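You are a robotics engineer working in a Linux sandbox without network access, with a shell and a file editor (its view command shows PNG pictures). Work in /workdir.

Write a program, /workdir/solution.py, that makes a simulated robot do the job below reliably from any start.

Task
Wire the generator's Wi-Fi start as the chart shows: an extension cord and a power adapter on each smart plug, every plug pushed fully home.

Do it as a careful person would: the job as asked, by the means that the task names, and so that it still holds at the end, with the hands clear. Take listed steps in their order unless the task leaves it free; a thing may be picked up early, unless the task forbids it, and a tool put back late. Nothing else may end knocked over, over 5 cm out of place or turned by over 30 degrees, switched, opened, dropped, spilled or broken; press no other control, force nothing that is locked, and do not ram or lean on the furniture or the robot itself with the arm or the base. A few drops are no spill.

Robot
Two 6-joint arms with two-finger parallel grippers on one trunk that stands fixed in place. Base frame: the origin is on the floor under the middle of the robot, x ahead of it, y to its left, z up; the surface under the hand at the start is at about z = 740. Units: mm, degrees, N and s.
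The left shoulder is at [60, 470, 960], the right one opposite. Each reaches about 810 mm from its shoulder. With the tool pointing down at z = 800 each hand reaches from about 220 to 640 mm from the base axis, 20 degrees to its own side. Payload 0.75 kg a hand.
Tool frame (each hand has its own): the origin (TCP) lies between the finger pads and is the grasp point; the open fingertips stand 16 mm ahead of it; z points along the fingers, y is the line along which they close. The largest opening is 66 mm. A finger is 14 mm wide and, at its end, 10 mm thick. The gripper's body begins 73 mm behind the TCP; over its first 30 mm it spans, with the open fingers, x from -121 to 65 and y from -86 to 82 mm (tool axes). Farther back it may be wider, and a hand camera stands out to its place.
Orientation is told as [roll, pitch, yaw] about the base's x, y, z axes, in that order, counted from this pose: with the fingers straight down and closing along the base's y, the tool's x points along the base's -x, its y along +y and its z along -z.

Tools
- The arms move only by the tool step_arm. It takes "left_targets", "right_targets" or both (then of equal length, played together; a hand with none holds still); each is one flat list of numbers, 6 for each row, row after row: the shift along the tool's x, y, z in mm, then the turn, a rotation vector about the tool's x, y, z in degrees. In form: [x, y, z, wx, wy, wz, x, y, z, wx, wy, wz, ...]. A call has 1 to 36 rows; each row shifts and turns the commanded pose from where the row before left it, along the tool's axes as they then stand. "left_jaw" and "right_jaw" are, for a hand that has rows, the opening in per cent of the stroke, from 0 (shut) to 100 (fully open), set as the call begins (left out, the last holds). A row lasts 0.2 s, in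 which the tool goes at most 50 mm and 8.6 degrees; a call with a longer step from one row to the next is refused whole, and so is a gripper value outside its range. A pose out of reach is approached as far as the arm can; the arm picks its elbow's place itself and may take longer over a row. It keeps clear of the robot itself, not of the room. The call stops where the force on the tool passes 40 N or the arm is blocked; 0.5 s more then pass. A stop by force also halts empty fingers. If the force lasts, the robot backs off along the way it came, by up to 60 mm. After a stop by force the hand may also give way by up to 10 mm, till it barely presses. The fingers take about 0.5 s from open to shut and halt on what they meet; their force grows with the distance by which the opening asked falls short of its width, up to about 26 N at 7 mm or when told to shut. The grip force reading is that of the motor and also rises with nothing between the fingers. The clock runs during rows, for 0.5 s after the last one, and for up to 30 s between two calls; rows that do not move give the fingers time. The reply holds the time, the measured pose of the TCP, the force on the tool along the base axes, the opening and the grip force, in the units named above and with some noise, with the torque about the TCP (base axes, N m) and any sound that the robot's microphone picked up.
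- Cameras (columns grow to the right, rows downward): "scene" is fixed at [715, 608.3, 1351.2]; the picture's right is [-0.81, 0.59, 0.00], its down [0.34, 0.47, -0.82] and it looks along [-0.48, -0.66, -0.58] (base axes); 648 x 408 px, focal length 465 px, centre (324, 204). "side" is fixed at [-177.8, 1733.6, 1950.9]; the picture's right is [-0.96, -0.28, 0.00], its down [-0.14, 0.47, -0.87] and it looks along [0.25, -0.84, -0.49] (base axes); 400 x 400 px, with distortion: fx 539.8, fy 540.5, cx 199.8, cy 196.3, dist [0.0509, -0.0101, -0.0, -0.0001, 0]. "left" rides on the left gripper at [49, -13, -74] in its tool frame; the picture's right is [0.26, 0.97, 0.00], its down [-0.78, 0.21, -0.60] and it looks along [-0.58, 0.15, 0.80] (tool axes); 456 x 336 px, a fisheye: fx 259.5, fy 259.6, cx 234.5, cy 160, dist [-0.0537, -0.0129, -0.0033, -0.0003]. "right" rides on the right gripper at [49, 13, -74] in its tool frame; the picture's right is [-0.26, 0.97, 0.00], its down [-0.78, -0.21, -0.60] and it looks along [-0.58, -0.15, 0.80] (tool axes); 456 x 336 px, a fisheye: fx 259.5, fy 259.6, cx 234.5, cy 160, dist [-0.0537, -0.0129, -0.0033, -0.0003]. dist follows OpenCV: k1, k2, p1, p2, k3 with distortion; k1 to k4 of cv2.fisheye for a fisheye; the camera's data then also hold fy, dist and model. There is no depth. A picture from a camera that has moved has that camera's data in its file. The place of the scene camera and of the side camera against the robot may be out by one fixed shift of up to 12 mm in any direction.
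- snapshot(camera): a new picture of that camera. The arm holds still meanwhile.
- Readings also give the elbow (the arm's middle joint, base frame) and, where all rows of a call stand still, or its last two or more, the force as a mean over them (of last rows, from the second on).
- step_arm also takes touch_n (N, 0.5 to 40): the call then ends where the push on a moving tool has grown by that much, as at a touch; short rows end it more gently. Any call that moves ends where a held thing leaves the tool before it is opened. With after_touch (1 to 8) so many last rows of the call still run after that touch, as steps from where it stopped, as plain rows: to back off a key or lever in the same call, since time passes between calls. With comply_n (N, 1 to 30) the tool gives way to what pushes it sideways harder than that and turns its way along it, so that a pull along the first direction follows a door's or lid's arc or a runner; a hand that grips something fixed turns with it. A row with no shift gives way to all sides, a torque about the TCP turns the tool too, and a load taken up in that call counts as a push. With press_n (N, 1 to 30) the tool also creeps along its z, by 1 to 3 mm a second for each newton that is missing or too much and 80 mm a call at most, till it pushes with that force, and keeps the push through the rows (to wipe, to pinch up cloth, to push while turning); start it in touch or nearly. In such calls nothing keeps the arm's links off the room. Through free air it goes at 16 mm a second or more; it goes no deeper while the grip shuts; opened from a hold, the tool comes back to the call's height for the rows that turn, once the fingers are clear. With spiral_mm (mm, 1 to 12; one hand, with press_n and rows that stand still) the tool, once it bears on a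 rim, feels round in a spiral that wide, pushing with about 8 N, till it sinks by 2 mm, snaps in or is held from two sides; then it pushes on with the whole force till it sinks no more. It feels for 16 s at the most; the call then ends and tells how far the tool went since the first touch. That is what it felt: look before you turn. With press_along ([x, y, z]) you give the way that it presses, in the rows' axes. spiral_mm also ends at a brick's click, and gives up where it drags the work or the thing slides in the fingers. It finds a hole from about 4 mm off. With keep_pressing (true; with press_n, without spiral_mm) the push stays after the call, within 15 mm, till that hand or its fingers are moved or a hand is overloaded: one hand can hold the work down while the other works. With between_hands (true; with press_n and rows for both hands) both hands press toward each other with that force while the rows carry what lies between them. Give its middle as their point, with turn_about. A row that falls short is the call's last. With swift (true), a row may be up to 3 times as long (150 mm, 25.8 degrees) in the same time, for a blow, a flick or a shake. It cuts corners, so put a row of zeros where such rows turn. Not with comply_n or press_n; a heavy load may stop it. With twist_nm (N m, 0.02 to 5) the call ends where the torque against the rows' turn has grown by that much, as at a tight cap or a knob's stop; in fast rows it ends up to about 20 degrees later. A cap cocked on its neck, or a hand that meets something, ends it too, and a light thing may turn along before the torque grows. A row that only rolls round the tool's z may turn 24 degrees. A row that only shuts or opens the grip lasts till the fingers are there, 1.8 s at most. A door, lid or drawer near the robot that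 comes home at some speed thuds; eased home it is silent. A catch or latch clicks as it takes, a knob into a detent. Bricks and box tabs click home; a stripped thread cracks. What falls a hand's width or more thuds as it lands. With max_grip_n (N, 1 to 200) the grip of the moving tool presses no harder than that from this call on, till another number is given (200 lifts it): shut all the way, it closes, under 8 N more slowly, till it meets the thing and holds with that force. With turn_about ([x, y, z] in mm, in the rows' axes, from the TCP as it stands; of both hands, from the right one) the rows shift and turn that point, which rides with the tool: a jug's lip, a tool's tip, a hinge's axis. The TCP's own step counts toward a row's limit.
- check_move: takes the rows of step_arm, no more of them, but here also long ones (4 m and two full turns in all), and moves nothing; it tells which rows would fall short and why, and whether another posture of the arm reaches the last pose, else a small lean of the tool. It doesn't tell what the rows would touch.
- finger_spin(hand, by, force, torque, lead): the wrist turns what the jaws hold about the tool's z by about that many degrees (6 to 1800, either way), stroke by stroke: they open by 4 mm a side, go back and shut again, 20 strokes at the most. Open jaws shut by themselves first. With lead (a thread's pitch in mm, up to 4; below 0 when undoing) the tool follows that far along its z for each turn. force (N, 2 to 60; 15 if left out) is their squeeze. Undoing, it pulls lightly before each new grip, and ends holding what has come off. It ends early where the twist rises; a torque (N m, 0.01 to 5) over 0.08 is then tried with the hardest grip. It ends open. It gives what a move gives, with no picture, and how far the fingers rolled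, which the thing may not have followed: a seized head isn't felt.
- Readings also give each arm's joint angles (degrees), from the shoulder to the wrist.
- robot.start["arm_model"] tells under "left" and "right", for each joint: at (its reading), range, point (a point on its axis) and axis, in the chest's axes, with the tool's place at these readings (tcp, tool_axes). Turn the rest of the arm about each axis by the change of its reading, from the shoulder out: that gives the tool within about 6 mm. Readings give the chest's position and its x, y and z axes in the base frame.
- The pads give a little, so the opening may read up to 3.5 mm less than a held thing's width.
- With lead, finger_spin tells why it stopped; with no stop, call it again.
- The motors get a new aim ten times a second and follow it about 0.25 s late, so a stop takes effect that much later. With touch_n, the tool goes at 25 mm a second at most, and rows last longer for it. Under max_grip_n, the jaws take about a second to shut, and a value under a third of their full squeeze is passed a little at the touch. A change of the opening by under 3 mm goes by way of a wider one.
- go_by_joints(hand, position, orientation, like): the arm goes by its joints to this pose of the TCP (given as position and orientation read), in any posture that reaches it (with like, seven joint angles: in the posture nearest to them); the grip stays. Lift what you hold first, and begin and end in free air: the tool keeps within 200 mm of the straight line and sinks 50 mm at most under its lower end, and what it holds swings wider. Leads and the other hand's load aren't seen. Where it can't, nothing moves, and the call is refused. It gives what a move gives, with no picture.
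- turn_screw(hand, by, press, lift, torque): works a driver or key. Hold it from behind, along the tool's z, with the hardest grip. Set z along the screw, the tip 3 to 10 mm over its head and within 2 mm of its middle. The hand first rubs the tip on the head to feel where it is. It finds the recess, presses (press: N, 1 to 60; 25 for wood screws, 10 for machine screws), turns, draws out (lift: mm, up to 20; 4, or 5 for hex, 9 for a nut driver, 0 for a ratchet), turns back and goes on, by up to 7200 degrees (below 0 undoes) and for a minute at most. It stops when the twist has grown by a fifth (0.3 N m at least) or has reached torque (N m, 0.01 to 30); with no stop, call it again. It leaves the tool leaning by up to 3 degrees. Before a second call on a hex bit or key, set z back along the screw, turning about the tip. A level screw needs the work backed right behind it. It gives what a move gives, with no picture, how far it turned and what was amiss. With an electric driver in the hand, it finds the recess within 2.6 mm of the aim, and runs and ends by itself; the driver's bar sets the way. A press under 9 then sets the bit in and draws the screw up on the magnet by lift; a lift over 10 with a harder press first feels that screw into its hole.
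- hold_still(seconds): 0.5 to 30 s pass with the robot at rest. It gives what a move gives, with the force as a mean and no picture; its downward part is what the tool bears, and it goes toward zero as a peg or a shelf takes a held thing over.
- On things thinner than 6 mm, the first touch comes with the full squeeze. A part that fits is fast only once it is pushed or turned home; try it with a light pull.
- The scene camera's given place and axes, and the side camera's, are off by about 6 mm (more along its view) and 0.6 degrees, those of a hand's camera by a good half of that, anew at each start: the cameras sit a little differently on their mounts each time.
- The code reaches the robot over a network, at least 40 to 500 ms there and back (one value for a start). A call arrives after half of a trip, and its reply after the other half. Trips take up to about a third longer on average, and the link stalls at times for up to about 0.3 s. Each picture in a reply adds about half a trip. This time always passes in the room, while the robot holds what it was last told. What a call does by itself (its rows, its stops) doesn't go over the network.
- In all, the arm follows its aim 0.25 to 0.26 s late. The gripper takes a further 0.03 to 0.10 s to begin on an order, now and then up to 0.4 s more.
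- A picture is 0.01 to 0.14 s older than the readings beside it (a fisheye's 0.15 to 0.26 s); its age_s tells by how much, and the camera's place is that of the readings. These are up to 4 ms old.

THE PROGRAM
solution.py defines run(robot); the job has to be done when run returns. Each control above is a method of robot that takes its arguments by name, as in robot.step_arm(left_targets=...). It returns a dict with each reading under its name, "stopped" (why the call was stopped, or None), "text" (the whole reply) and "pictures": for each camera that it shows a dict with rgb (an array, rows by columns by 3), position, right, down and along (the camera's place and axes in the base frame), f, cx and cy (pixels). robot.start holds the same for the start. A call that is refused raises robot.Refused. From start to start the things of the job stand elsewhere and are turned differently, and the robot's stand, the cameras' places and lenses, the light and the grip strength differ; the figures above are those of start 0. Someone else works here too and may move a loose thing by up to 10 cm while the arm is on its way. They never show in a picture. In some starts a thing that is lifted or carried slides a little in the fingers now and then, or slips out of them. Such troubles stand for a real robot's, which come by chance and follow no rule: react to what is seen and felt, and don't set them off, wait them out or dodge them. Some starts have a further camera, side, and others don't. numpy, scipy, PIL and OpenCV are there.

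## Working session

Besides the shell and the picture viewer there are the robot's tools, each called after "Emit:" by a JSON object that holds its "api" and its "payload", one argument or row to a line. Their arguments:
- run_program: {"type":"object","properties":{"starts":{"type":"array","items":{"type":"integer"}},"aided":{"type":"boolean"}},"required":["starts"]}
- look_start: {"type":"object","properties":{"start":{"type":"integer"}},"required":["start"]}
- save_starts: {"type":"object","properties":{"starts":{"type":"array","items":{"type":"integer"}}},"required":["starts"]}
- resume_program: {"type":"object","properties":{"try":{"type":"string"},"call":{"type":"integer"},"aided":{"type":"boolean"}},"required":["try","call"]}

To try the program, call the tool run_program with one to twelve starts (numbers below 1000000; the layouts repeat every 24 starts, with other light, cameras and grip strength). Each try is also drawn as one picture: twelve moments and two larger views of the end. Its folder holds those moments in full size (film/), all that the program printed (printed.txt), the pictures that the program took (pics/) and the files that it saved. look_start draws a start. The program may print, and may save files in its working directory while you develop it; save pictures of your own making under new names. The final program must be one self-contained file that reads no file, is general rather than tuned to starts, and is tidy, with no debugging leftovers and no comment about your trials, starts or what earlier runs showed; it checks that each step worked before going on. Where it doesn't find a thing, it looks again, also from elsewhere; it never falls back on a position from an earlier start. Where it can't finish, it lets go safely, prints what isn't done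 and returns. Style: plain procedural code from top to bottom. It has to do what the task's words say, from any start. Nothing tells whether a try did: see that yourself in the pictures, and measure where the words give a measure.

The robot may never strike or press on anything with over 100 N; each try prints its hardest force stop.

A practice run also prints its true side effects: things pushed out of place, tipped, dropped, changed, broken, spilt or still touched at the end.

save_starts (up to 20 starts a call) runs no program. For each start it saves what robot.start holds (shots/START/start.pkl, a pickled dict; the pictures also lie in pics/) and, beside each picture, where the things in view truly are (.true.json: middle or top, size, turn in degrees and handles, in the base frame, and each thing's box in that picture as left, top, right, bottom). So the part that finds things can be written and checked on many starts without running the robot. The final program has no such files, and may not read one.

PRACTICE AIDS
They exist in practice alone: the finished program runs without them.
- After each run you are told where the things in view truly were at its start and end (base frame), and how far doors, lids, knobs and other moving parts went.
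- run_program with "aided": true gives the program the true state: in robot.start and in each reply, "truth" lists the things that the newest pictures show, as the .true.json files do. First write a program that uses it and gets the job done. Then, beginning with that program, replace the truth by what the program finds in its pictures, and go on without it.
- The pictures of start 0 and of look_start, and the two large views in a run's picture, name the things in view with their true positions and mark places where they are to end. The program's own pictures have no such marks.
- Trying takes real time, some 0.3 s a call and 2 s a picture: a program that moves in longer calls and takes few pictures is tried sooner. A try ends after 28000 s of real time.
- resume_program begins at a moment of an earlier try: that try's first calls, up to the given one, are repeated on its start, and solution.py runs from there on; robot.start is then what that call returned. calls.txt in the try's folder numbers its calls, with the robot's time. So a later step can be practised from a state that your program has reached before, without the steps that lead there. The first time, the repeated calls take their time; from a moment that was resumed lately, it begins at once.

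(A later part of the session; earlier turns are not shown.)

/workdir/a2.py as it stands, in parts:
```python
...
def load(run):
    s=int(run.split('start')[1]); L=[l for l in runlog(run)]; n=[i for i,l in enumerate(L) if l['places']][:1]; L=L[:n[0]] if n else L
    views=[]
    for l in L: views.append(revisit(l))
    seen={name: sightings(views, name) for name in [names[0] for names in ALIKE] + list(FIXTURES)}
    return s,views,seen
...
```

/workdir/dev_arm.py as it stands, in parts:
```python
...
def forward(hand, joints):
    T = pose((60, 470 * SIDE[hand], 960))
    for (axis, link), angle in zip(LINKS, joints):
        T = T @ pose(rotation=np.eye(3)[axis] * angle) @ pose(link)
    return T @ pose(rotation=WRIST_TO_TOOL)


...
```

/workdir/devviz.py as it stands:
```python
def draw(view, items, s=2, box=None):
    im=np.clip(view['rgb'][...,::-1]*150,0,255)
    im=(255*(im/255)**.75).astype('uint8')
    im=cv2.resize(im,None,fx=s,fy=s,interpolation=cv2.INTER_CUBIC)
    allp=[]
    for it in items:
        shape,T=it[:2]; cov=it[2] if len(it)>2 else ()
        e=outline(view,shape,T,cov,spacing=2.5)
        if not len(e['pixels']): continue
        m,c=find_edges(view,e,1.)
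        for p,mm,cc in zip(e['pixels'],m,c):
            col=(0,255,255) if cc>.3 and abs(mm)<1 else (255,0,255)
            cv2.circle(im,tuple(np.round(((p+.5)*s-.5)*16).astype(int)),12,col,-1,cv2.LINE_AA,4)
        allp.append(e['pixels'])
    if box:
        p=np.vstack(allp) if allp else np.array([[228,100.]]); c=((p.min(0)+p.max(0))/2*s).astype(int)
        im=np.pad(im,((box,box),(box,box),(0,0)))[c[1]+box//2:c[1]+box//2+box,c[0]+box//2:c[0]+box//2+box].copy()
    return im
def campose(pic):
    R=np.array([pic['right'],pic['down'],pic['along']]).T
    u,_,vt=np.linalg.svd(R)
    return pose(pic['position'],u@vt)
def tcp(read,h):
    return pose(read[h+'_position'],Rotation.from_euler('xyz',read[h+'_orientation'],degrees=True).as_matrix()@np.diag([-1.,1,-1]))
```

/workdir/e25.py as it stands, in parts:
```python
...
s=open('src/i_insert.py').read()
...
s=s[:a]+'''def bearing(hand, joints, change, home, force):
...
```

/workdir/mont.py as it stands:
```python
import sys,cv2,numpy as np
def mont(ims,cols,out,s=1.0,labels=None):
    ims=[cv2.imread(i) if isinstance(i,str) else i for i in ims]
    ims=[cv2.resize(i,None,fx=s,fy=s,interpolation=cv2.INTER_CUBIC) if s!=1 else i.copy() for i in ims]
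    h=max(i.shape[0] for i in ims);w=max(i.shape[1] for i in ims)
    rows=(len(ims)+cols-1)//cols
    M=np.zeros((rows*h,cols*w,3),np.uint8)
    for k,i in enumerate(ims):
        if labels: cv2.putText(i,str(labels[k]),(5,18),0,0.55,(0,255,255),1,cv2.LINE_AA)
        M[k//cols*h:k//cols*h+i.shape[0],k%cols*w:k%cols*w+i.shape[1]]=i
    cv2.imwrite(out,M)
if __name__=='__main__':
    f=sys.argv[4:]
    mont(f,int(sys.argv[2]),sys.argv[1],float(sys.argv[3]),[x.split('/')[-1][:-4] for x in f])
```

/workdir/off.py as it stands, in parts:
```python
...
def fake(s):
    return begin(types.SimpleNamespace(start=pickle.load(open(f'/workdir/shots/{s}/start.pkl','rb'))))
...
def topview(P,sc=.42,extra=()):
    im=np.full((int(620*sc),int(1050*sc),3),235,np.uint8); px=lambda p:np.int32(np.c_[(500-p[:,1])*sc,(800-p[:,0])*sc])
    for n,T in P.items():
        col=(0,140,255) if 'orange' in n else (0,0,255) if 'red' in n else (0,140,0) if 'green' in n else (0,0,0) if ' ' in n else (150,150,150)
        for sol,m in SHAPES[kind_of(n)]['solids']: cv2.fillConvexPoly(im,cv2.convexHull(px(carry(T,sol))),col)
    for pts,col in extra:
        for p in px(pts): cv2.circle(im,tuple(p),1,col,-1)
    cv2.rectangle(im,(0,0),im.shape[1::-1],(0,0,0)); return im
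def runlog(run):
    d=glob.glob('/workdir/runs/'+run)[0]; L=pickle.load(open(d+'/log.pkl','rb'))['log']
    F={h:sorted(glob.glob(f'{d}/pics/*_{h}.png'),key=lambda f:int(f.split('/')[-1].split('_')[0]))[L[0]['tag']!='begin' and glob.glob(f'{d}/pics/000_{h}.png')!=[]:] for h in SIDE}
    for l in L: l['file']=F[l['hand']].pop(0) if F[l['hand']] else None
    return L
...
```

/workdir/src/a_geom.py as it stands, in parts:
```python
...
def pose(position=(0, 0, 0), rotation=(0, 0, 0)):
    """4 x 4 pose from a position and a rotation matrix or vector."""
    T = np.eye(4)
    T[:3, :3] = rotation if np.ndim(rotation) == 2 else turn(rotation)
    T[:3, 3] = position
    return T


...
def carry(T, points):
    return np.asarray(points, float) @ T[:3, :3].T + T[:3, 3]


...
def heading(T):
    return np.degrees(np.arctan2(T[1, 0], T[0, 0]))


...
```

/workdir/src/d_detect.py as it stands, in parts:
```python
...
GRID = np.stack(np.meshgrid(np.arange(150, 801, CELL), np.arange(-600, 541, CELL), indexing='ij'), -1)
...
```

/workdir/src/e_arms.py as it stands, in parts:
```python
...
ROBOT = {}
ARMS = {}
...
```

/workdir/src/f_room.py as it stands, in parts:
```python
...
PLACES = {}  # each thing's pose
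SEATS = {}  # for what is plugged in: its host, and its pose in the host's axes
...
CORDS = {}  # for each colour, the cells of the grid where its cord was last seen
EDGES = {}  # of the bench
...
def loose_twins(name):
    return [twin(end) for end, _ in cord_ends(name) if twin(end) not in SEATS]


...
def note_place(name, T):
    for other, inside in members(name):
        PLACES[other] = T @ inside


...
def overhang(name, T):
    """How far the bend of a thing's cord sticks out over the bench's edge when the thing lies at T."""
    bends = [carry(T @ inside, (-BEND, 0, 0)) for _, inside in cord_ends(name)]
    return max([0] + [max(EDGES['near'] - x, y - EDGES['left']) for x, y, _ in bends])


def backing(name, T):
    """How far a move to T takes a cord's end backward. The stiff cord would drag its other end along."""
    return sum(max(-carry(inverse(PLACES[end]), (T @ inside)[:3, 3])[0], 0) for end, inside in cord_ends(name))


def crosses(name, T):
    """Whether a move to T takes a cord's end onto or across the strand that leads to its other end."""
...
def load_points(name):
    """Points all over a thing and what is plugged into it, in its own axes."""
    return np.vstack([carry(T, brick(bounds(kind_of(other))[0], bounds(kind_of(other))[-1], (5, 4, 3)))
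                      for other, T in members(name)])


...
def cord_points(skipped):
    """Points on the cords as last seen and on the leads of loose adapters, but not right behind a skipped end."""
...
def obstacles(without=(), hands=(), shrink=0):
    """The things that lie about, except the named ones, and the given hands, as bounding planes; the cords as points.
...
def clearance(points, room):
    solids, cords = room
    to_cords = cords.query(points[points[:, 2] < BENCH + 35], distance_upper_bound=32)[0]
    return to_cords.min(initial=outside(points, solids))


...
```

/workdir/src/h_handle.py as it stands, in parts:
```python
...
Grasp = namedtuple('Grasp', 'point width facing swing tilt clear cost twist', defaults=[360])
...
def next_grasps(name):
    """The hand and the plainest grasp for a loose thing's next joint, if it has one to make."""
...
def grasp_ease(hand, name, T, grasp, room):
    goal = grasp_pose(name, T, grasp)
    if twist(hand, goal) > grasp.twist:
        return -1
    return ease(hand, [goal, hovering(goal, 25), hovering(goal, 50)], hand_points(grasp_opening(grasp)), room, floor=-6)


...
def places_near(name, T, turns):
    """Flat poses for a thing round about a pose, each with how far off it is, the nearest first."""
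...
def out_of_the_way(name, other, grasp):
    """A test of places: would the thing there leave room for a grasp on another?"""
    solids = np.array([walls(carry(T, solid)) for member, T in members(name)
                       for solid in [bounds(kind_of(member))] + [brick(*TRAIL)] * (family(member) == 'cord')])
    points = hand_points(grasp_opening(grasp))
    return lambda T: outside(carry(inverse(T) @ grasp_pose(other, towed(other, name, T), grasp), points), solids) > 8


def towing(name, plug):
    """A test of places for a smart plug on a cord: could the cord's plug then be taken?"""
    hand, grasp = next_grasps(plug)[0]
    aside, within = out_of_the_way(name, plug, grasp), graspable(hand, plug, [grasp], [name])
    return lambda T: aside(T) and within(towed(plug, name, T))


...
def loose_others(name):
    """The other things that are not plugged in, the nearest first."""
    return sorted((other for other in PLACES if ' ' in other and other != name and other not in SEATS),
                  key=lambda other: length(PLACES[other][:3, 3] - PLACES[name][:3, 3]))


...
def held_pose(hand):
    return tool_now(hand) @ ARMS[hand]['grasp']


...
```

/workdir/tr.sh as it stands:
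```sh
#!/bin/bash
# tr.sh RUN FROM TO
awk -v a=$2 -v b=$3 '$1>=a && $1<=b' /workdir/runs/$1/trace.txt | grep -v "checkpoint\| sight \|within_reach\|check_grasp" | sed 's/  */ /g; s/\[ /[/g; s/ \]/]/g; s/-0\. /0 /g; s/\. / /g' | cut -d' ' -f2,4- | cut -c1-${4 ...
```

View /workdir/v/b.png

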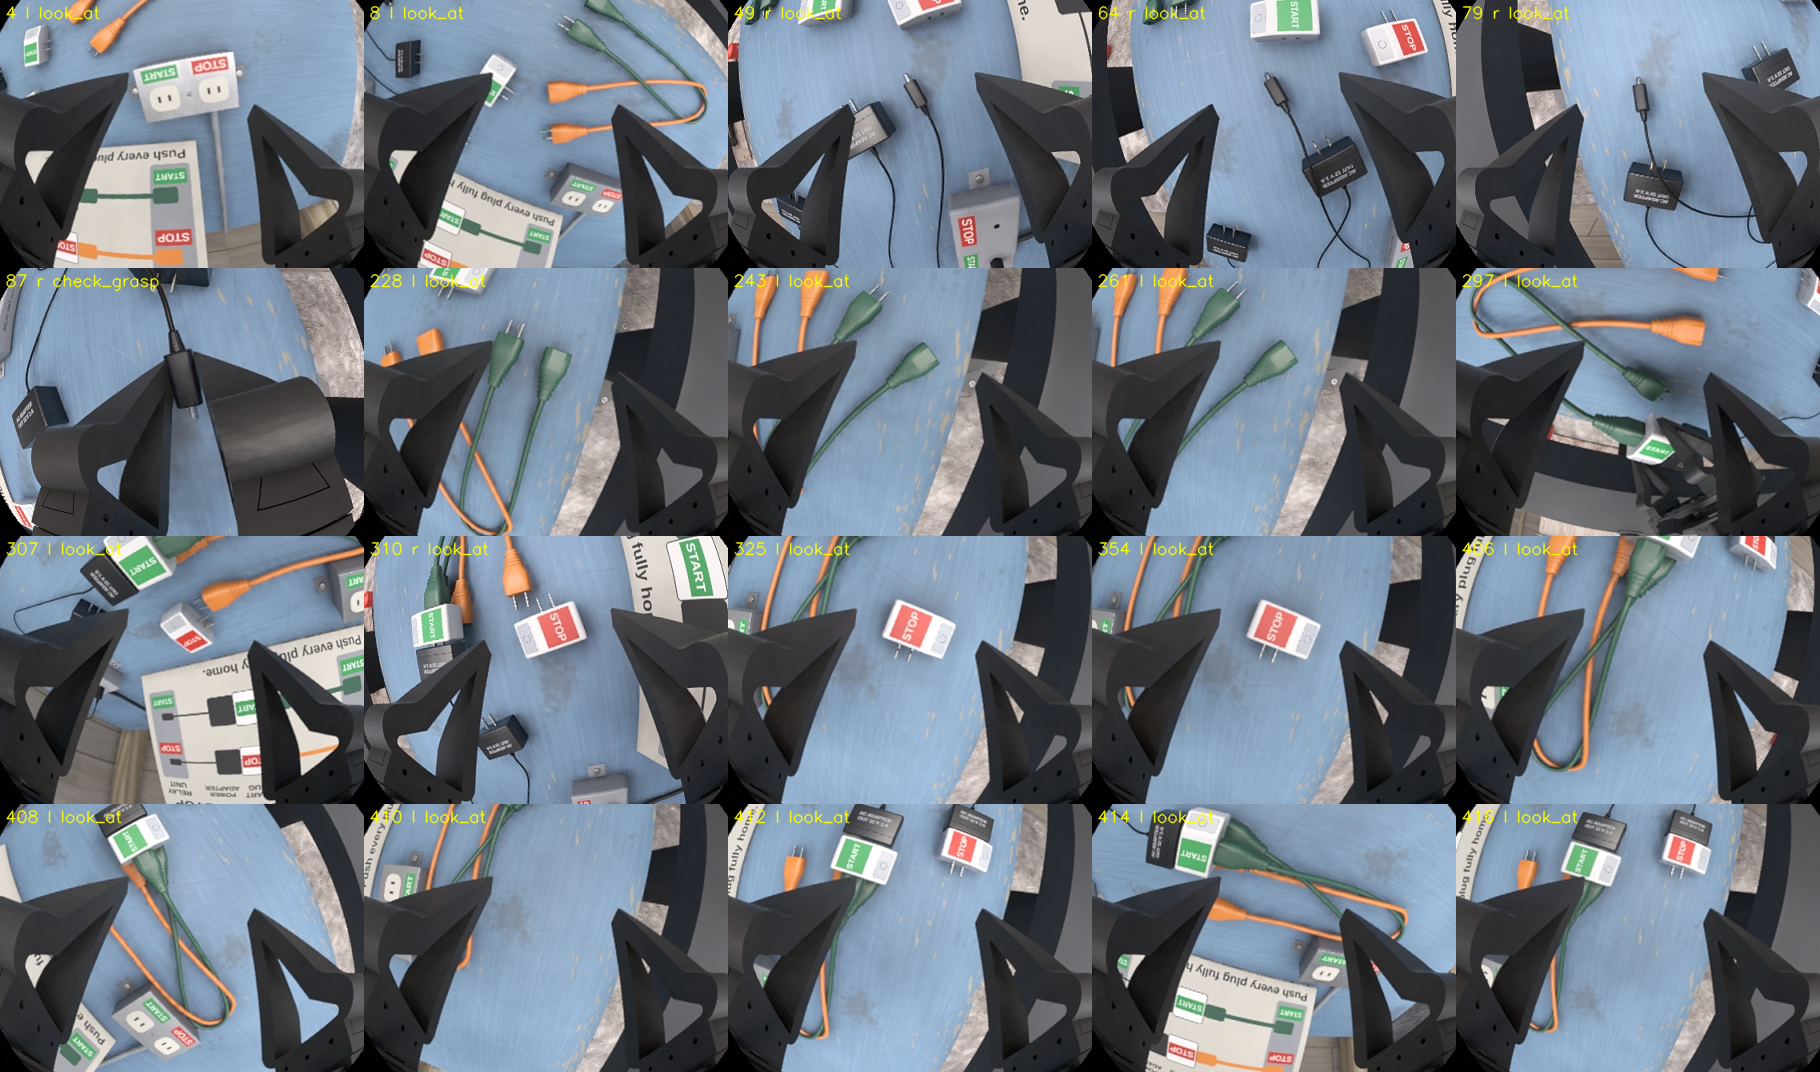

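View /workdir/v/a.png

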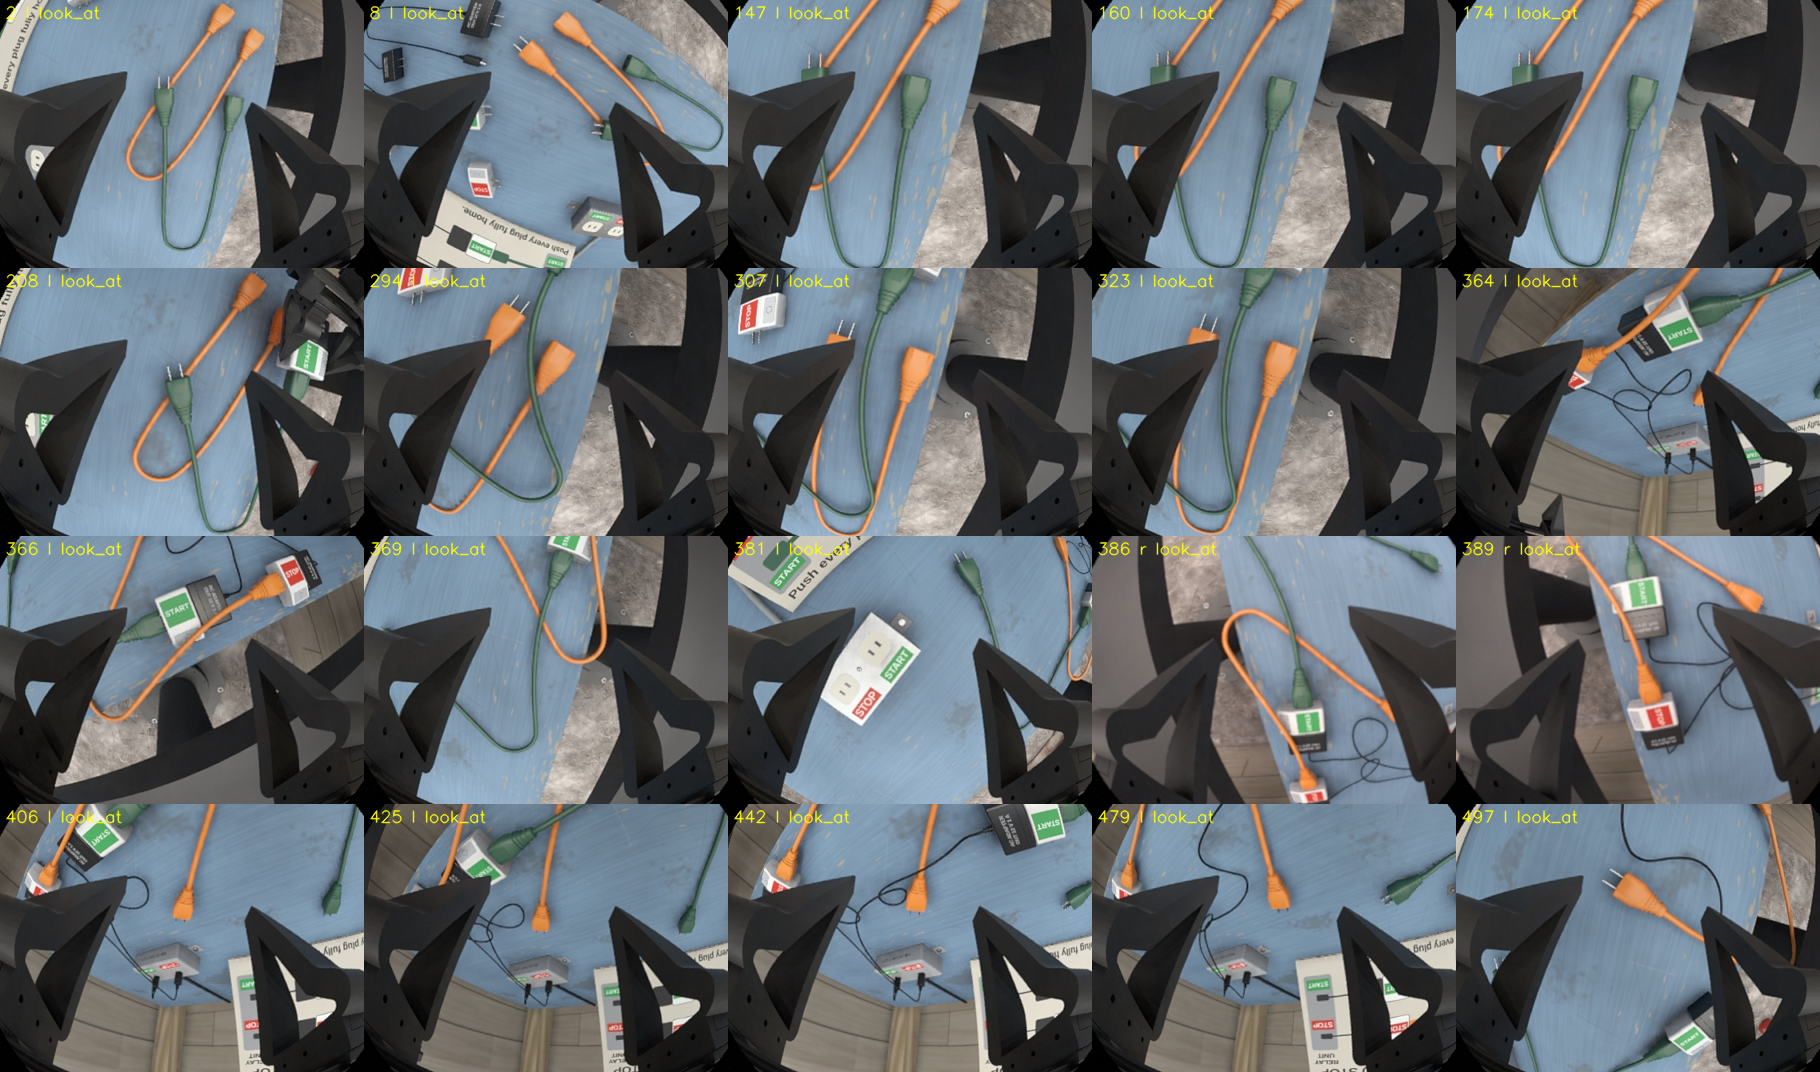

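```bash
cd /workdir && cat > s63.py <<'E'
exec(open('off.py').read())
import re
run,call=sys.argv[1],int(sys.argv[2])
L=pickle.load(open(glob.glob('runs/'+run)[0]+'/log.pkl','rb'))['log']
l=[x for x in L if x['call']==call][0]; nx=[x for x in L if x['call']>call][0]
fake(0); ROBOT['reply']=l['reply']; ARMS.update(l['arms']); PLACES.clear(); PLACES.update(l['places']); SEATS.update(l['seats'])
for a in ARMS.values(): a['hold']=a['hold'] and Grasp(*a['hold'])
CORDS.update({c:np.unpackbits(m)[:GRID[...,0].size].reshape(GRID.shape[:2])>0 for c,m in nx['cords'].items()})
EDGES.update(near=PLACES['outlet'][0,3]-345,left=PLACES['outlet'][1,3]+338)
hand='right'; name,grasp=ARMS[hand]['holds'],ARMS[hand]['hold']
note_place(name,held_pose(hand))
if len(sys.argv)>3: PLACES[loose_twins(name)[0]]=pose((*eval(sys.argv[3])[:2],750),(0,0,eval(sys.argv[3])[2]))
print({n:(T[:2,3].round().tolist(),round(heading(T))) for n,T in PLACES.items() if ' ' in n and 'barrel' not in n})
room, body = obstacles([name]), load_points(name)
W=[(other,out_of_the_way(name, other, later)) for other in loose_others(name) for taker, later in next_grasps(other) if grasp_ease(taker, other, PLACES[other], later, obstacles([name, other])) > .15]
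tows = [towing(name, plug) for plug in loose_twins(name)]
hanging = max(overhang(name, PLACES[name]) + 10, 40); n=0; rej={}
for way,T in places_near(name,PLACES[name],(0,15,-15,30,-30,45,-45)):
    placed=carry(T,body); gap=clearance(placed,room)
    why='gap' if gap<=8 else 'edge' if placed[:,0].min()<=EDGES['near']+7 else 'hang' if overhang(name,T)>=hanging else 'ease' if grasp_ease(hand,name,T,grasp,room)<=.15 else ''
    if why: rej[why]=rej.get(why,0)+1; continue
    parts=(way,4*max(30-gap,0),1.5*backing(name,T),300*crosses(name,T),120*sum(1-t(T) for t in tows),70*sum(not w(T) for _,w in W))
    n+=1
    if n<12 or sum(parts)<best: print(T[:2,3].round(),round(heading(T)),np.round(parts).astype(int),int(sum(parts)),[o for o,w in W if not w(T)],rej if n==1 else '')
    best=min(sum(parts),best) if n>1 else sum(parts)
    if way>best: break
cv2.imwrite('v/%s.png'%run[-3:],topview(PLACES,.7,[(cord_points([name]),(200,0,0))]))
E
python3 s63.py 042_start144 297; python3 s63.py 042_start160 208; python3 -c "
import cv2,numpy as np
cv2.imwrite('v/a.png',np.hstack([cv2.imread('v/144.png'),cv2.imread('v/160.png')]))"
for d in runs/03[678]_start* runs/04[12]_start*; do s=${d##*start}; echo "$((s%24)) ${d#runs/} $(tail -1 $d/printed.txt | cut -c1-10) T$(grep -c TROUBLE $d/trace.txt) $(tail -1 $d/trace.txt | awk '{print $1}')"; done | sort -n | awk '{if($1!=p) printf "\n%s:",$1; p=$1; printf "  %s %s %s", $2, ($3 ~ /^Every/ ? "ok":"FAIL"), $(NF-1)}'
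```

```text
{'green smart plug': ([289.0, 96.0], 78), 'red smart plug': ([522.0, -42.0], 97), 'green socket': ([289.0, 96.0], -102), 'green plug': ([338.0, 108.0], -96), 'orange socket': ([391.0, 60.0], -89), 'orange plug': ([467.0, 66.0], -84), 'START adapter': ([281.0, 59.0], 78), 'STOP adapter': ([424.0, -154.0], 107)}
[284.  76.] 93 [ 35  64   0   0 120  70] 289 ['green plug'] {'gap': 7, 'ease': 9}
[280.  76.] 108 [ 50  44   0   0 120  70] 283 ['green plug'] 
[284.  56.] 93 [ 55  34   0   0 120  70] 279 ['green plug'] 
[280.  56.] 108 [ 70  30   0   0 120  70] 290 ['green plug'] 
[300.  56.] 108 [ 75  60   0   0 120  70] 324 ['green plug'] 
[284.  36.] 93 [ 75  16   0   0 120  70] 281 ['green plug'] 
[309.  16.] 78 [ 82  15   0 300 120  70] 587 ['green plug'] 
[329.  16.] 78 [ 89  23   0 300 120  70] 602 ['green plug'] 
[280.  36.] 108 [ 90   0   0   0 120  70] 280 ['green plug'] 
[300.  36.] 108 [ 93  35   0   0 120  70] 317 ['green plug'] 
[284.  16.] 93 [ 95   9   0   0 120  70] 294 ['green plug'] 
{'green smart plug': ([302.0, 83.0], 90), 'red smart plug': ([593.0, 6.0], 114), 'green socket': ([302.0, 83.0], -90), 'green plug': ([422.0, 105.0], -78), 'orange plug': ([362.0, -16.0], -108), 'orange socket': ([308.0, 9.0], -108), 'START adapter': ([302.0, 46.0], 90), 'STOP adapter': ([446.0, -222.0], 112)}
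[442.  23.] 90 [152  67   0 300 120  70] 709 ['green plug'] {'gap': 547, 'edge': 29}
[317. -57.] 105 [156  81   0   0 120  70] 427 ['orange socket'] 
[322. -77.] 90 [161  86   0   0 120  70] 436 ['orange socket'] 
[442.   3.] 90 [161  51   0 300 120  70] 702 ['green plug'] 
[462.  63.] 90 [161  81   0 300 120  70] 732 ['green plug'] 
[462.  43.] 90 [165  76   0 300 120  70] 731 ['green plug'] 
[447.  22.] 75 [167  45   0 300 120  70] 702 ['green plug'] 
[462.  23.] 90 [171  40   0 300 120  70] 700 ['green plug'] 
[442. -17.] 90 [172  26   0 300 120  70] 688 ['green plug'] 
[317. -77.] 105 [176  41   0   0 120  70] 407 ['orange socket'] 
[447.   2.] 75 [176  23   0 300 120  70] 689 ['green plug'] 
[327. -98.] 75 [196  38   0   0   0  70] 303 ['orange socket'] 
[347. -98.] 75 [199  62   0   0   0   0] 261 [] 
[ 382. -117.] 90 [215  21   0   0   0   0] 235 [] 
[ 327. -118.] 75 [216   0   0   0   0   0] 215 [] 
  036_start48 ok T0  042_start144 FAIL T9
1:  036_start49 ok T0
2:  036_start50 ok T1  038_start98 ok T0  041_start122 ok T0  042_start146 ok T0
3:  036_start51 ok T1
4:  036_start52 ok T0
5:  036_start53 ok T0
6:  036_start54 ok T0
7:  037_start79 ok T4  038_start103 ok T0  041_start127 ok T0  042_start151 ok T0
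8:  036_start56 ok T0
9:  036_start57 FAIL T3  037_start81 FAIL T14  038_start105 ok T0
10:  037_start58 ok T5  038_start106 FAIL T8  041_start130 FAIL T13  042_start154 FAIL T6
11:  037_start83 ok T1  041_start131 FAIL T6  042_start155 ok T10
12:  037_start60 ok T0
13:  037_start61 ok T0
14:  037_start62 ok T0  041_start134 ok T0
15:  037_start63 FAIL T19  038_start111 ok T1
16:  037_start64 ok T1  038_start112 ok T2  042_start160 FAIL T12
17:  041_start137 ok T0
20:  038_start116 FAIL T16  041_start140 ok T0  042_start164 ok T2
21:  038_start117 FAIL T17  041_start141 ok T5  042_start165 ok T0
23:  038_start119 FAIL T15  041_start143 ok T2  042_start167 ok T0
```

View /workdir/v/a.png

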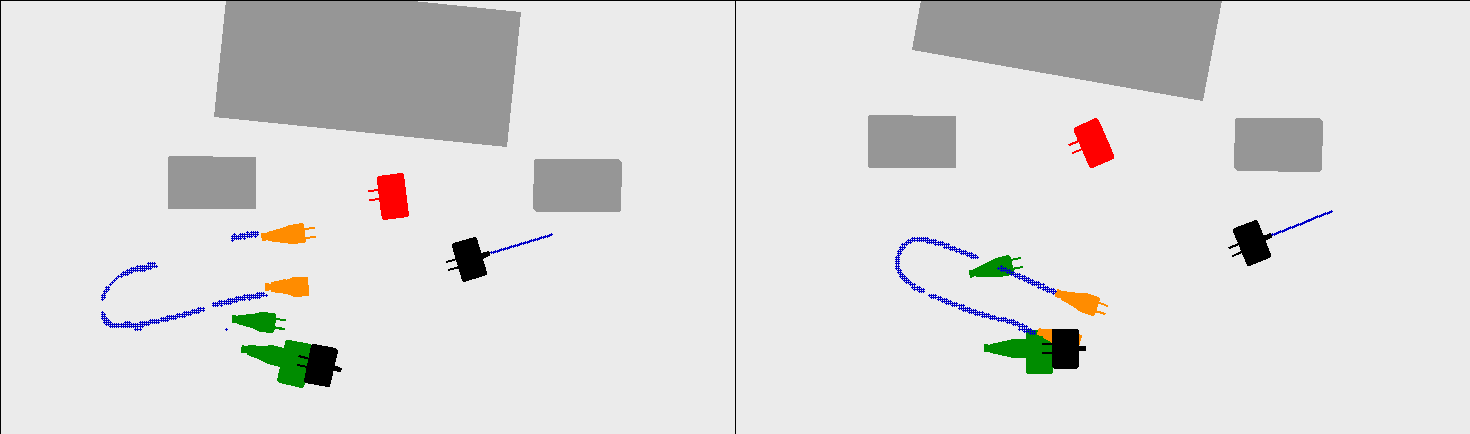

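```bash
cd /workdir && cat > s64.py <<'E'
exec(open('off.py').read())
ims=[];lab=[]
for run in ('037_start58','038_start106','041_start130','042_start154'):
    L=runlog(run); lines=open('runs/'+run+'/trace.txt').read().split('\n')
    c=[int(x.split()[0]) for x in lines if 'take left green socket' in x and x.rstrip().endswith('True')][-1]
    S=[l for l in L if l['call']>=c and l['hand']=='left']
    cg=[l for l in S if l['tag']=='check_grasp']; m=[l for l in S if l['tag']=='measure'][0]
    g=m['arms']['left']['grasp']; T=forward('left',m['joints'])
    print(run,'opening',cg[0]['reply']['left_opening'],'socket roll lying %.0f'%np.degrees(np.arctan2(*cg[0]['places']['green socket'][2,1:3])),'tool y axis at meeting',T[:3,1], 'right',forward('right',[l for l in L if l['call']>=m['call'] and l['hand']=='right'][0]['joints'])[:3,1])
    A=[l for l in S if l['tag']=='look_at']
    gp=[int(x.split()[0]) for x in lines if 'within_reach left green plug' in x or 'uncover left green plug' in x][0]
    for l in [L[2],A[0],A[1],[l for l in A if l['call']>A[1]['call']+80][0],[l for l in A if l['call']>gp][1]]:
        ims.append(cv2.resize(cv2.imread(l['file']),None,fx=.8,fy=.8)); lab.append('%s %d'%(run[-3:],l['call']))
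mont(ims,5,'v/a.png',1,lab)
E
python3 s64.py
```

```text
037_start58 opening 20.3 socket roll lying 90 tool y axis at meeting [-0.59 -0.4   0.7 ] right [0.58 0.43 0.69]
038_start106 opening 20.0 socket roll lying 88 tool y axis at meeting [-0.64  0.33 -0.69] right [ 0.6  -0.32 -0.73]
041_start130 opening 20.1 socket roll lying 88 tool y axis at meeting [-0.6  -0.38  0.71] right [0.57 0.43 0.7 ]
042_start154 opening 20.6 socket roll lying 90 tool y axis at meeting [-0.65  0.34 -0.68] right [ 0.61 -0.32 -0.73]
```

View /workdir/v/a.png

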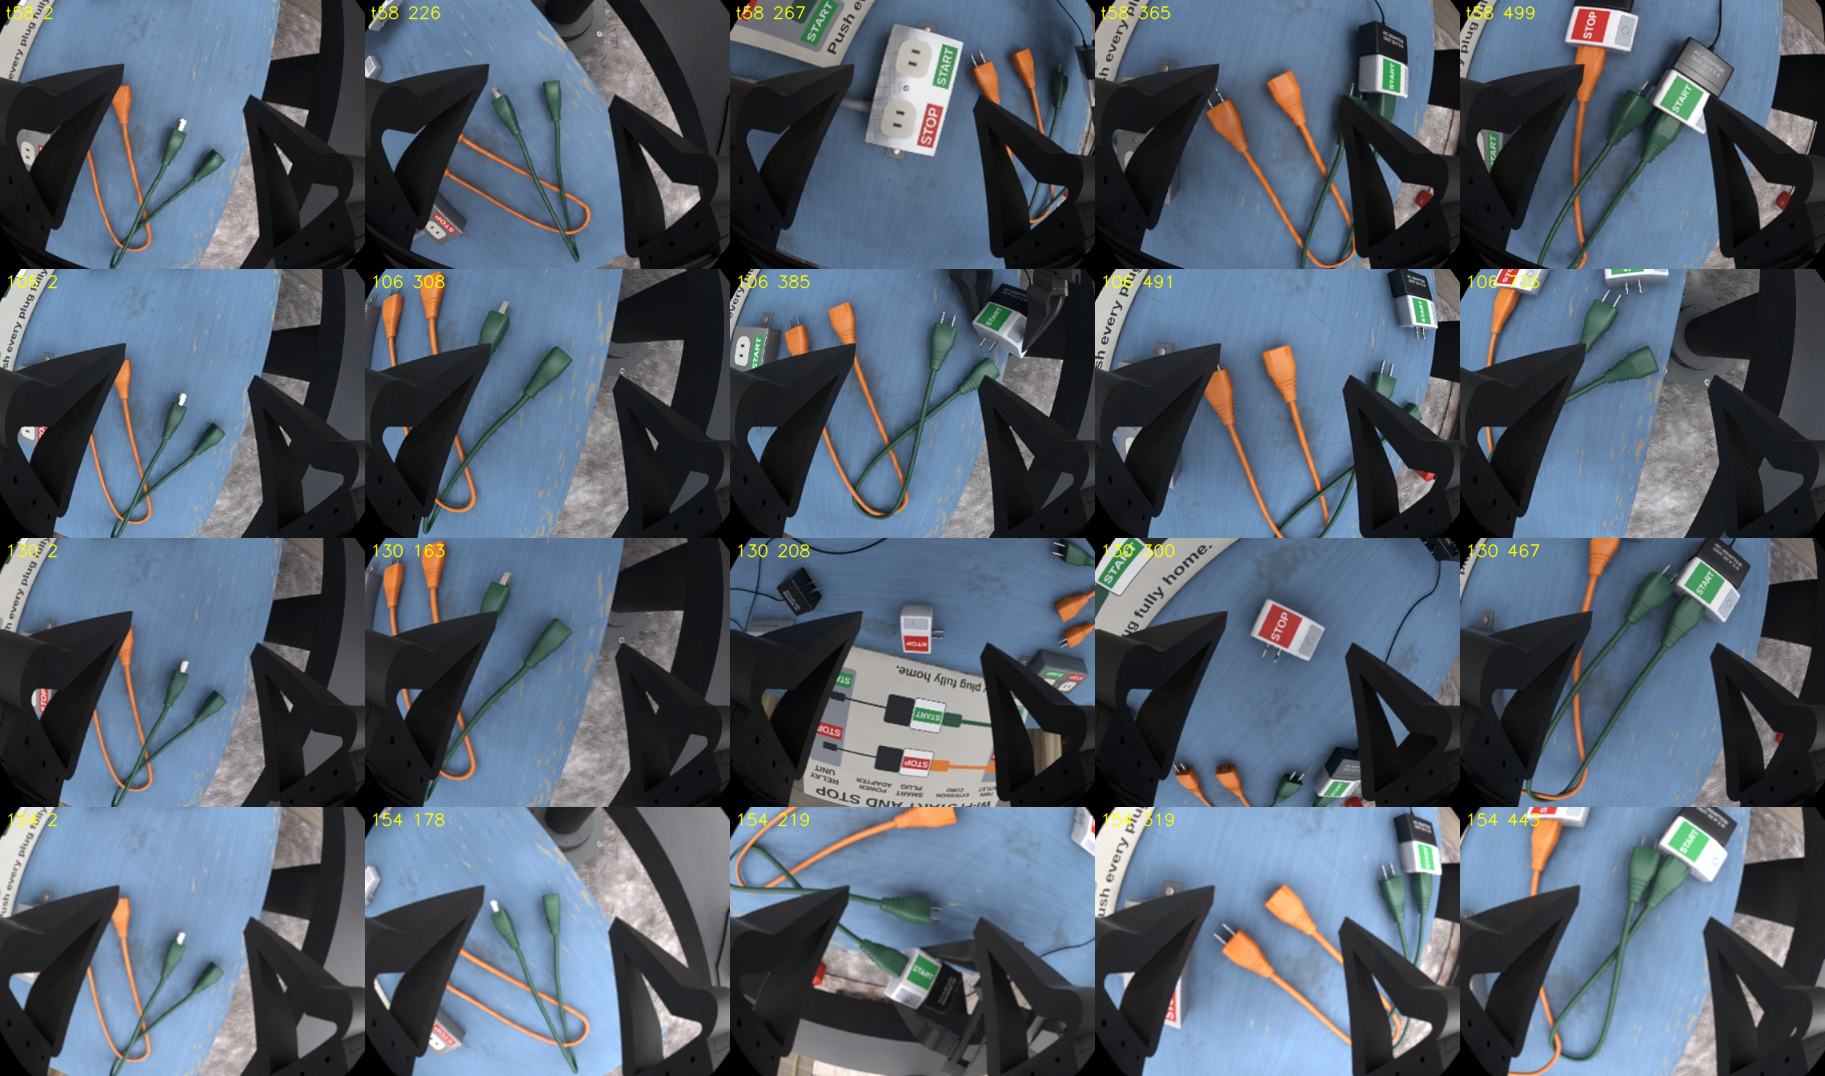

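```bash
cd /workdir && ./tr.sh 042_start155 28 60 130 | head -48; ./tr.sh 042_start164 350 388 130 | grep -v "fit m\|run_up" | head -24; python3 show.py 042_start155 '[30,32,34,36,44,48,54,56]' 1 '(0,0,456,336)'; cp v/a.png v/b.png; python3 - <<'E'
import pickle
L=pickle.load(open('/workdir/runs/042_start164/log.pkl','rb'))['log']
print([(l['call'],l['tag'][:5],l['reply']['left_opening']) for l in L if 345<l['call']<410 and l['hand']=='left'])
E
```

```text
28 fit m0.90 sh0.57 d [0.1 -0.1 0.3 -0.2 0.6 -0.4]
28 pads [-15.2 0 5.1] lean 30
29 insert right relay [0 -31 0.]/-135
30 fit m0.66 sh0.58 d [0.1 0 -0.1 0.3 0.3 -0.]
30 fit m0.64 sh0.58 d [0.1 0 0 0.1 0.1 -0.]
30 pads [-15.3 -0.1 5.1] lean 30
32 fit m0.47 sh0.71 d [0 0.6 1.9 -0.3 0 -0.6]
32 pair [0.69, 0.47] dX [-0.1 0.5 1.7 -0.4 0.1 -0.6] slip [-0.1 0 -0.1 0 0.2 0.]
32 tips [-6.2 -1.6 0.8] ang [-0.3 0.2 -0.7]
32 enter right relay [0 -31 0.]/-135 [606 -319 779.]/-1
33 run_up miss [0.8 2.1 0.6 -0.2 0.4 0.5]
34 pair [0.68, 0.47] dX [-0.2 -0.2 -0.1 0 0.1 0.1] slip [0 0 0 0 0 0.]
34 tips [-2.5 -2.4 0.9] ang [0.1 -0.4 -0.4]
35 run_up miss [0.5 0.5 -0.1 -0.1 -0.1 -0.]
36 pair [0.68, 0.32] dX [0 0.1 -0.1 0 -0.1 -0.3] slip [0 0 0 0 0.1 0.]
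36 TROUBLE the START barrel is not seen at the relay
38 fit m0.71 sh0.56 d [0 0.2 -0.4 0 0.2 0.4]
38 fit m0.72 sh0.56 d [0 0.1 -0.1 0 0 0.2]
38 pads [-15.2 -0.1 5.2] lean 30
40 fit m0.47 sh0.72 d [0.2 0.5 1.9 -0.2 -0.1 -0.6]
40 pair [0.71, 0.47] dX [0.2 0.5 1.8 -0.3 0.1 -0.6] slip [0 0 -0.1 0 0.2 0.]
40 tips [-7.4 0.5 0.2] ang [-0.4 0.4 -0.1]
40 enter right relay [0 -31 0.]/-135 [606 -319 779.]/-1
41 run_up miss [-1.1 -0.4 0.6 0.2 -0.4 -0.3]
42 pair [0.71, 0.41] dX [-0.6 0.3 -0.4 -0.1 0.2 0.1] slip [0 0 0 0 0 -0.]
42 tips [-4.6 1.1 -0.4] ang [0.1 0.6 0.4]
43 run_up miss [0.7 0.5 -0.4 -0.1 0.5 0.2]
44 pair [0.7, 0.46] dX [0.1 -0.4 0.4 -0.1 0.1 -0.1] slip [0 0 0 0 0.1 0.]
44 tips [-0.8 -0.9 1.8] ang [0 -0.3 -0.2]
45 run_up miss [0.7 -0.1 -0.4 -0.3 0.1 -0.]
46 pair [0.7, 0.43] dX [-0.3 -0.2 -0.1 -0.1 0 0.1] slip [0 0 0 0 0.1 0.]
46 tips [-1.4 0 1.6] ang [-0.1 -0.1 -0.2]
48 pair [0.7, 0.3] dX [-0.1 -0.7 0.7 -1.1 -0.5 -0.] slip [0 0.1 0 0 0.1 -0.]
48 TROUBLE the START barrel is not seen at the relay
50 fit m0.69 sh0.57 d [0.1 0.1 -0.2 0.3 0.5 0.4]
50 fit m0.68 sh0.57 d [0.1 0 0 0 0.1 0.2]
50 pads [-15.3 0 5.2] lean 31
52 fit m0.50 sh0.72 d [0 0.5 2.2 -0.2 -0.1 -0.7]
52 pair [0.67, 0.5] dX [-0.1 0.3 2.1 -0.5 0.2 -0.6] slip [0 0 -0.1 0 0.3 -0.]
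52 tips [-7 1.3 0.9] ang [-0.5 0.6 -0.3]
52 enter right relay [0 -31 0.]/-135 [606 -319 780.]/-1
53 run_up miss [0 -0.6 -0.1 0.1 0.1 0.2]
54 pair [0.68, 0.42] dX [0 0 -0.1 -0.2 0.2 0.1] slip [0 0 0 0 0.1 -0.]
54 tips [-3.5 0.6 1.2] ang [0.3 0.2 -0.1]
56 pair [0.71, 0.32] dX [-0.3 -1 0.4 -1 -0.6 0.] slip [0 0 0 0 0.1 -0.]
56 TROUBLE the START barrel is not seen at the relay
57 TROUBLE the START barrel does not enter the relay
57 recover
355 before shutting: miss (base) [1.3 -0.3 -0.4] F [0.5 -0.2 1.1]
357 opening 31.8
362 TROUBLE the orange plug has shifted in the fingers
362 recover
363 park right
364 lay_down left
364 put_down left [519 41 750.]/-66
366 let_go left
368 park left
369 plug_into_box orange plug outlet STOP
369 park right
369 uncover left orange plug
369 pick left orange plug
369 find left orange plug
369 glance left orange plug [514.7 54.9 757.7] 0 200
371 take left orange plug G((-14, 0) f0 s0 t35) True
378 before shutting: miss (base) [1 -0.3 0.6] F [-2.9 2 1.7]
380 opening 30.3
385 pads [-13.8 0.4 -0.9] lean 33
385 TROUBLE the hand cannot reach STOP on the outlet
385 recover
386 park right
387 lay_down left
387 put_down left [513 43 750.]/-74
[(347, 'look_', 65.6), (349, 'look_', 65.6), (351, 'sight', 37.8), (353, 'sight', 37.8), (362, 'check', 31.7), (371, 'look_', 65.7), (373, 'sight', 37.6), (375, 'sight', 37.6), (377, 'sight', 37.6), (385, 'check', 30.4), (394, 'look_', 66.0), (396, 'sight', 38.0), (398, 'sight', 38.0), (406, 'check', 29.6), (408, 'check', 29.5)]
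```

View /workdir/v/b.png

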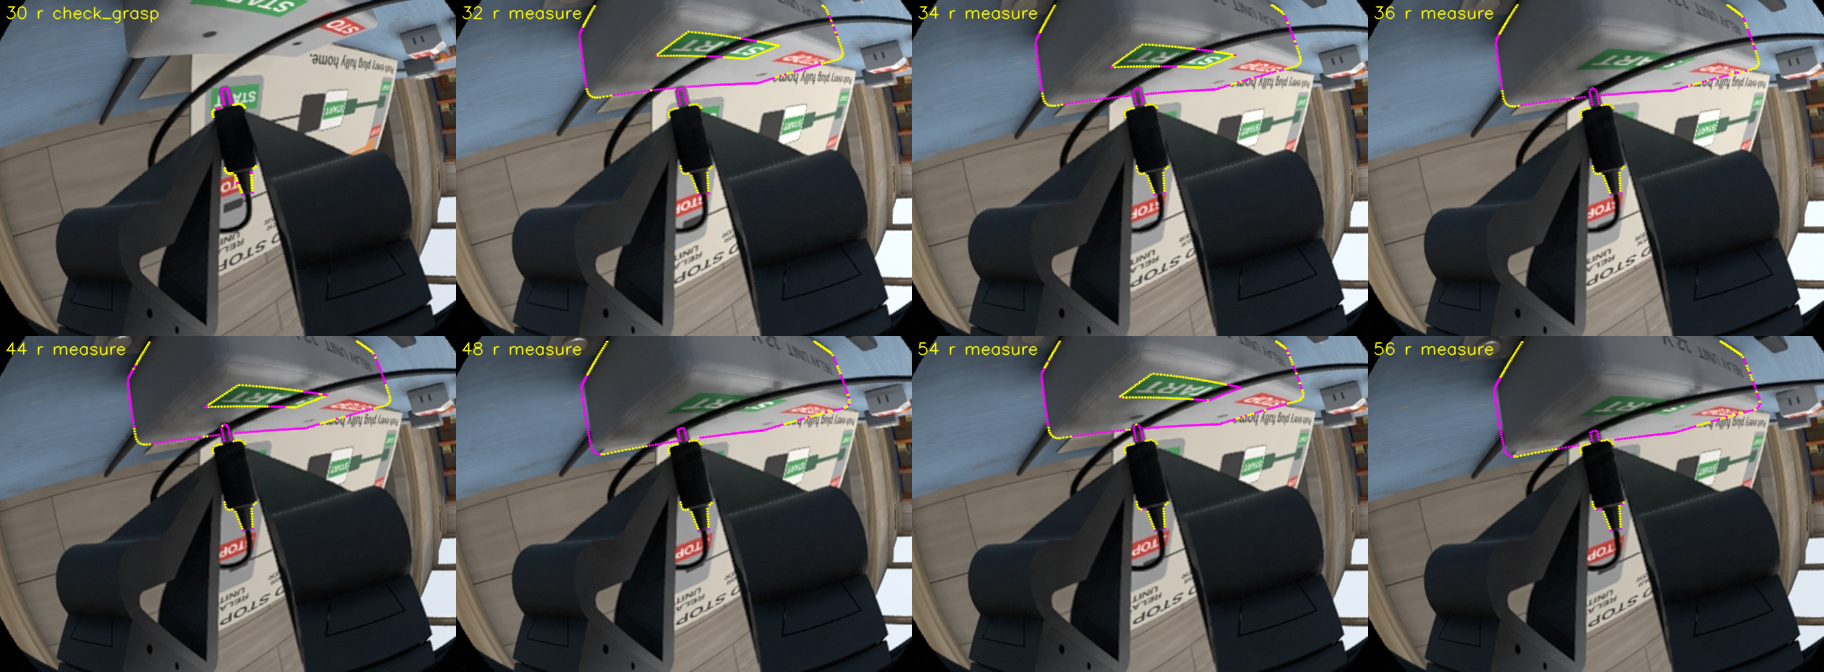

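```bash
cd /workdir && python3 show.py 042_start164 '[349,353,362,371,377,385,398,406,408,410]' 1.25 '(90,20,380,300)'; sed -i 's/glob.glob(.runs\/03\[678\]_start\*.)+glob.glob(.runs\/041\*.)/glob.glob("runs\/042*")/' s62.py; python3 s62.py; ./tr.sh 042_start164 362 362 130 | tail -3;  ./tr.sh 042_start164 406 425 130 | grep "pads\|tips\|insert\|snap"
```

```text
042_start164 357 orange plug [ 0 -1 -2] 31.7  
042_start164 380 orange plug [8 8 9 8] 30.4  
042_start164 401 orange plug [-19 -16 -16] 29.6 in hand -11 
362 fit m0.57 sh0.90 d [1.4 -4.4 3.6 0.1 -1.1 1.1]
362 TROUBLE the orange plug has shifted in the fingers
362 recover
406 pads [-14 -0.2 0.1] lean 36
407 insert left outlet [0 31 0.]/180
408 pads [-13.8 -0.2 0.5] lean 36
410 tips [-2.1 -0.1 8.3] ang [0.2 -1.7 0.5]
412 tips [-1.1 2.5 4.5] ang [0.1 -0.8 0.6]
414 tips [-0.9 0.6 1.6] ang [-0.3 -0.3 0.2]
416 tips [-0.1 0.4 -0.1] ang [-0.5 0.1 0.3]
418 tips [-0.1 -0.2 1.] ang [-0.8 -1.2 -0.]
420 tips [-0.1 -0.5 1.] ang [-1 -2 0.2]
422 tips [-0.4 -0.2 3.1] ang [-1.1 -2.3 0.4]
424 tips [0.2 -0.3 -1.1] ang [-1.1 -3.3 0.4]
```

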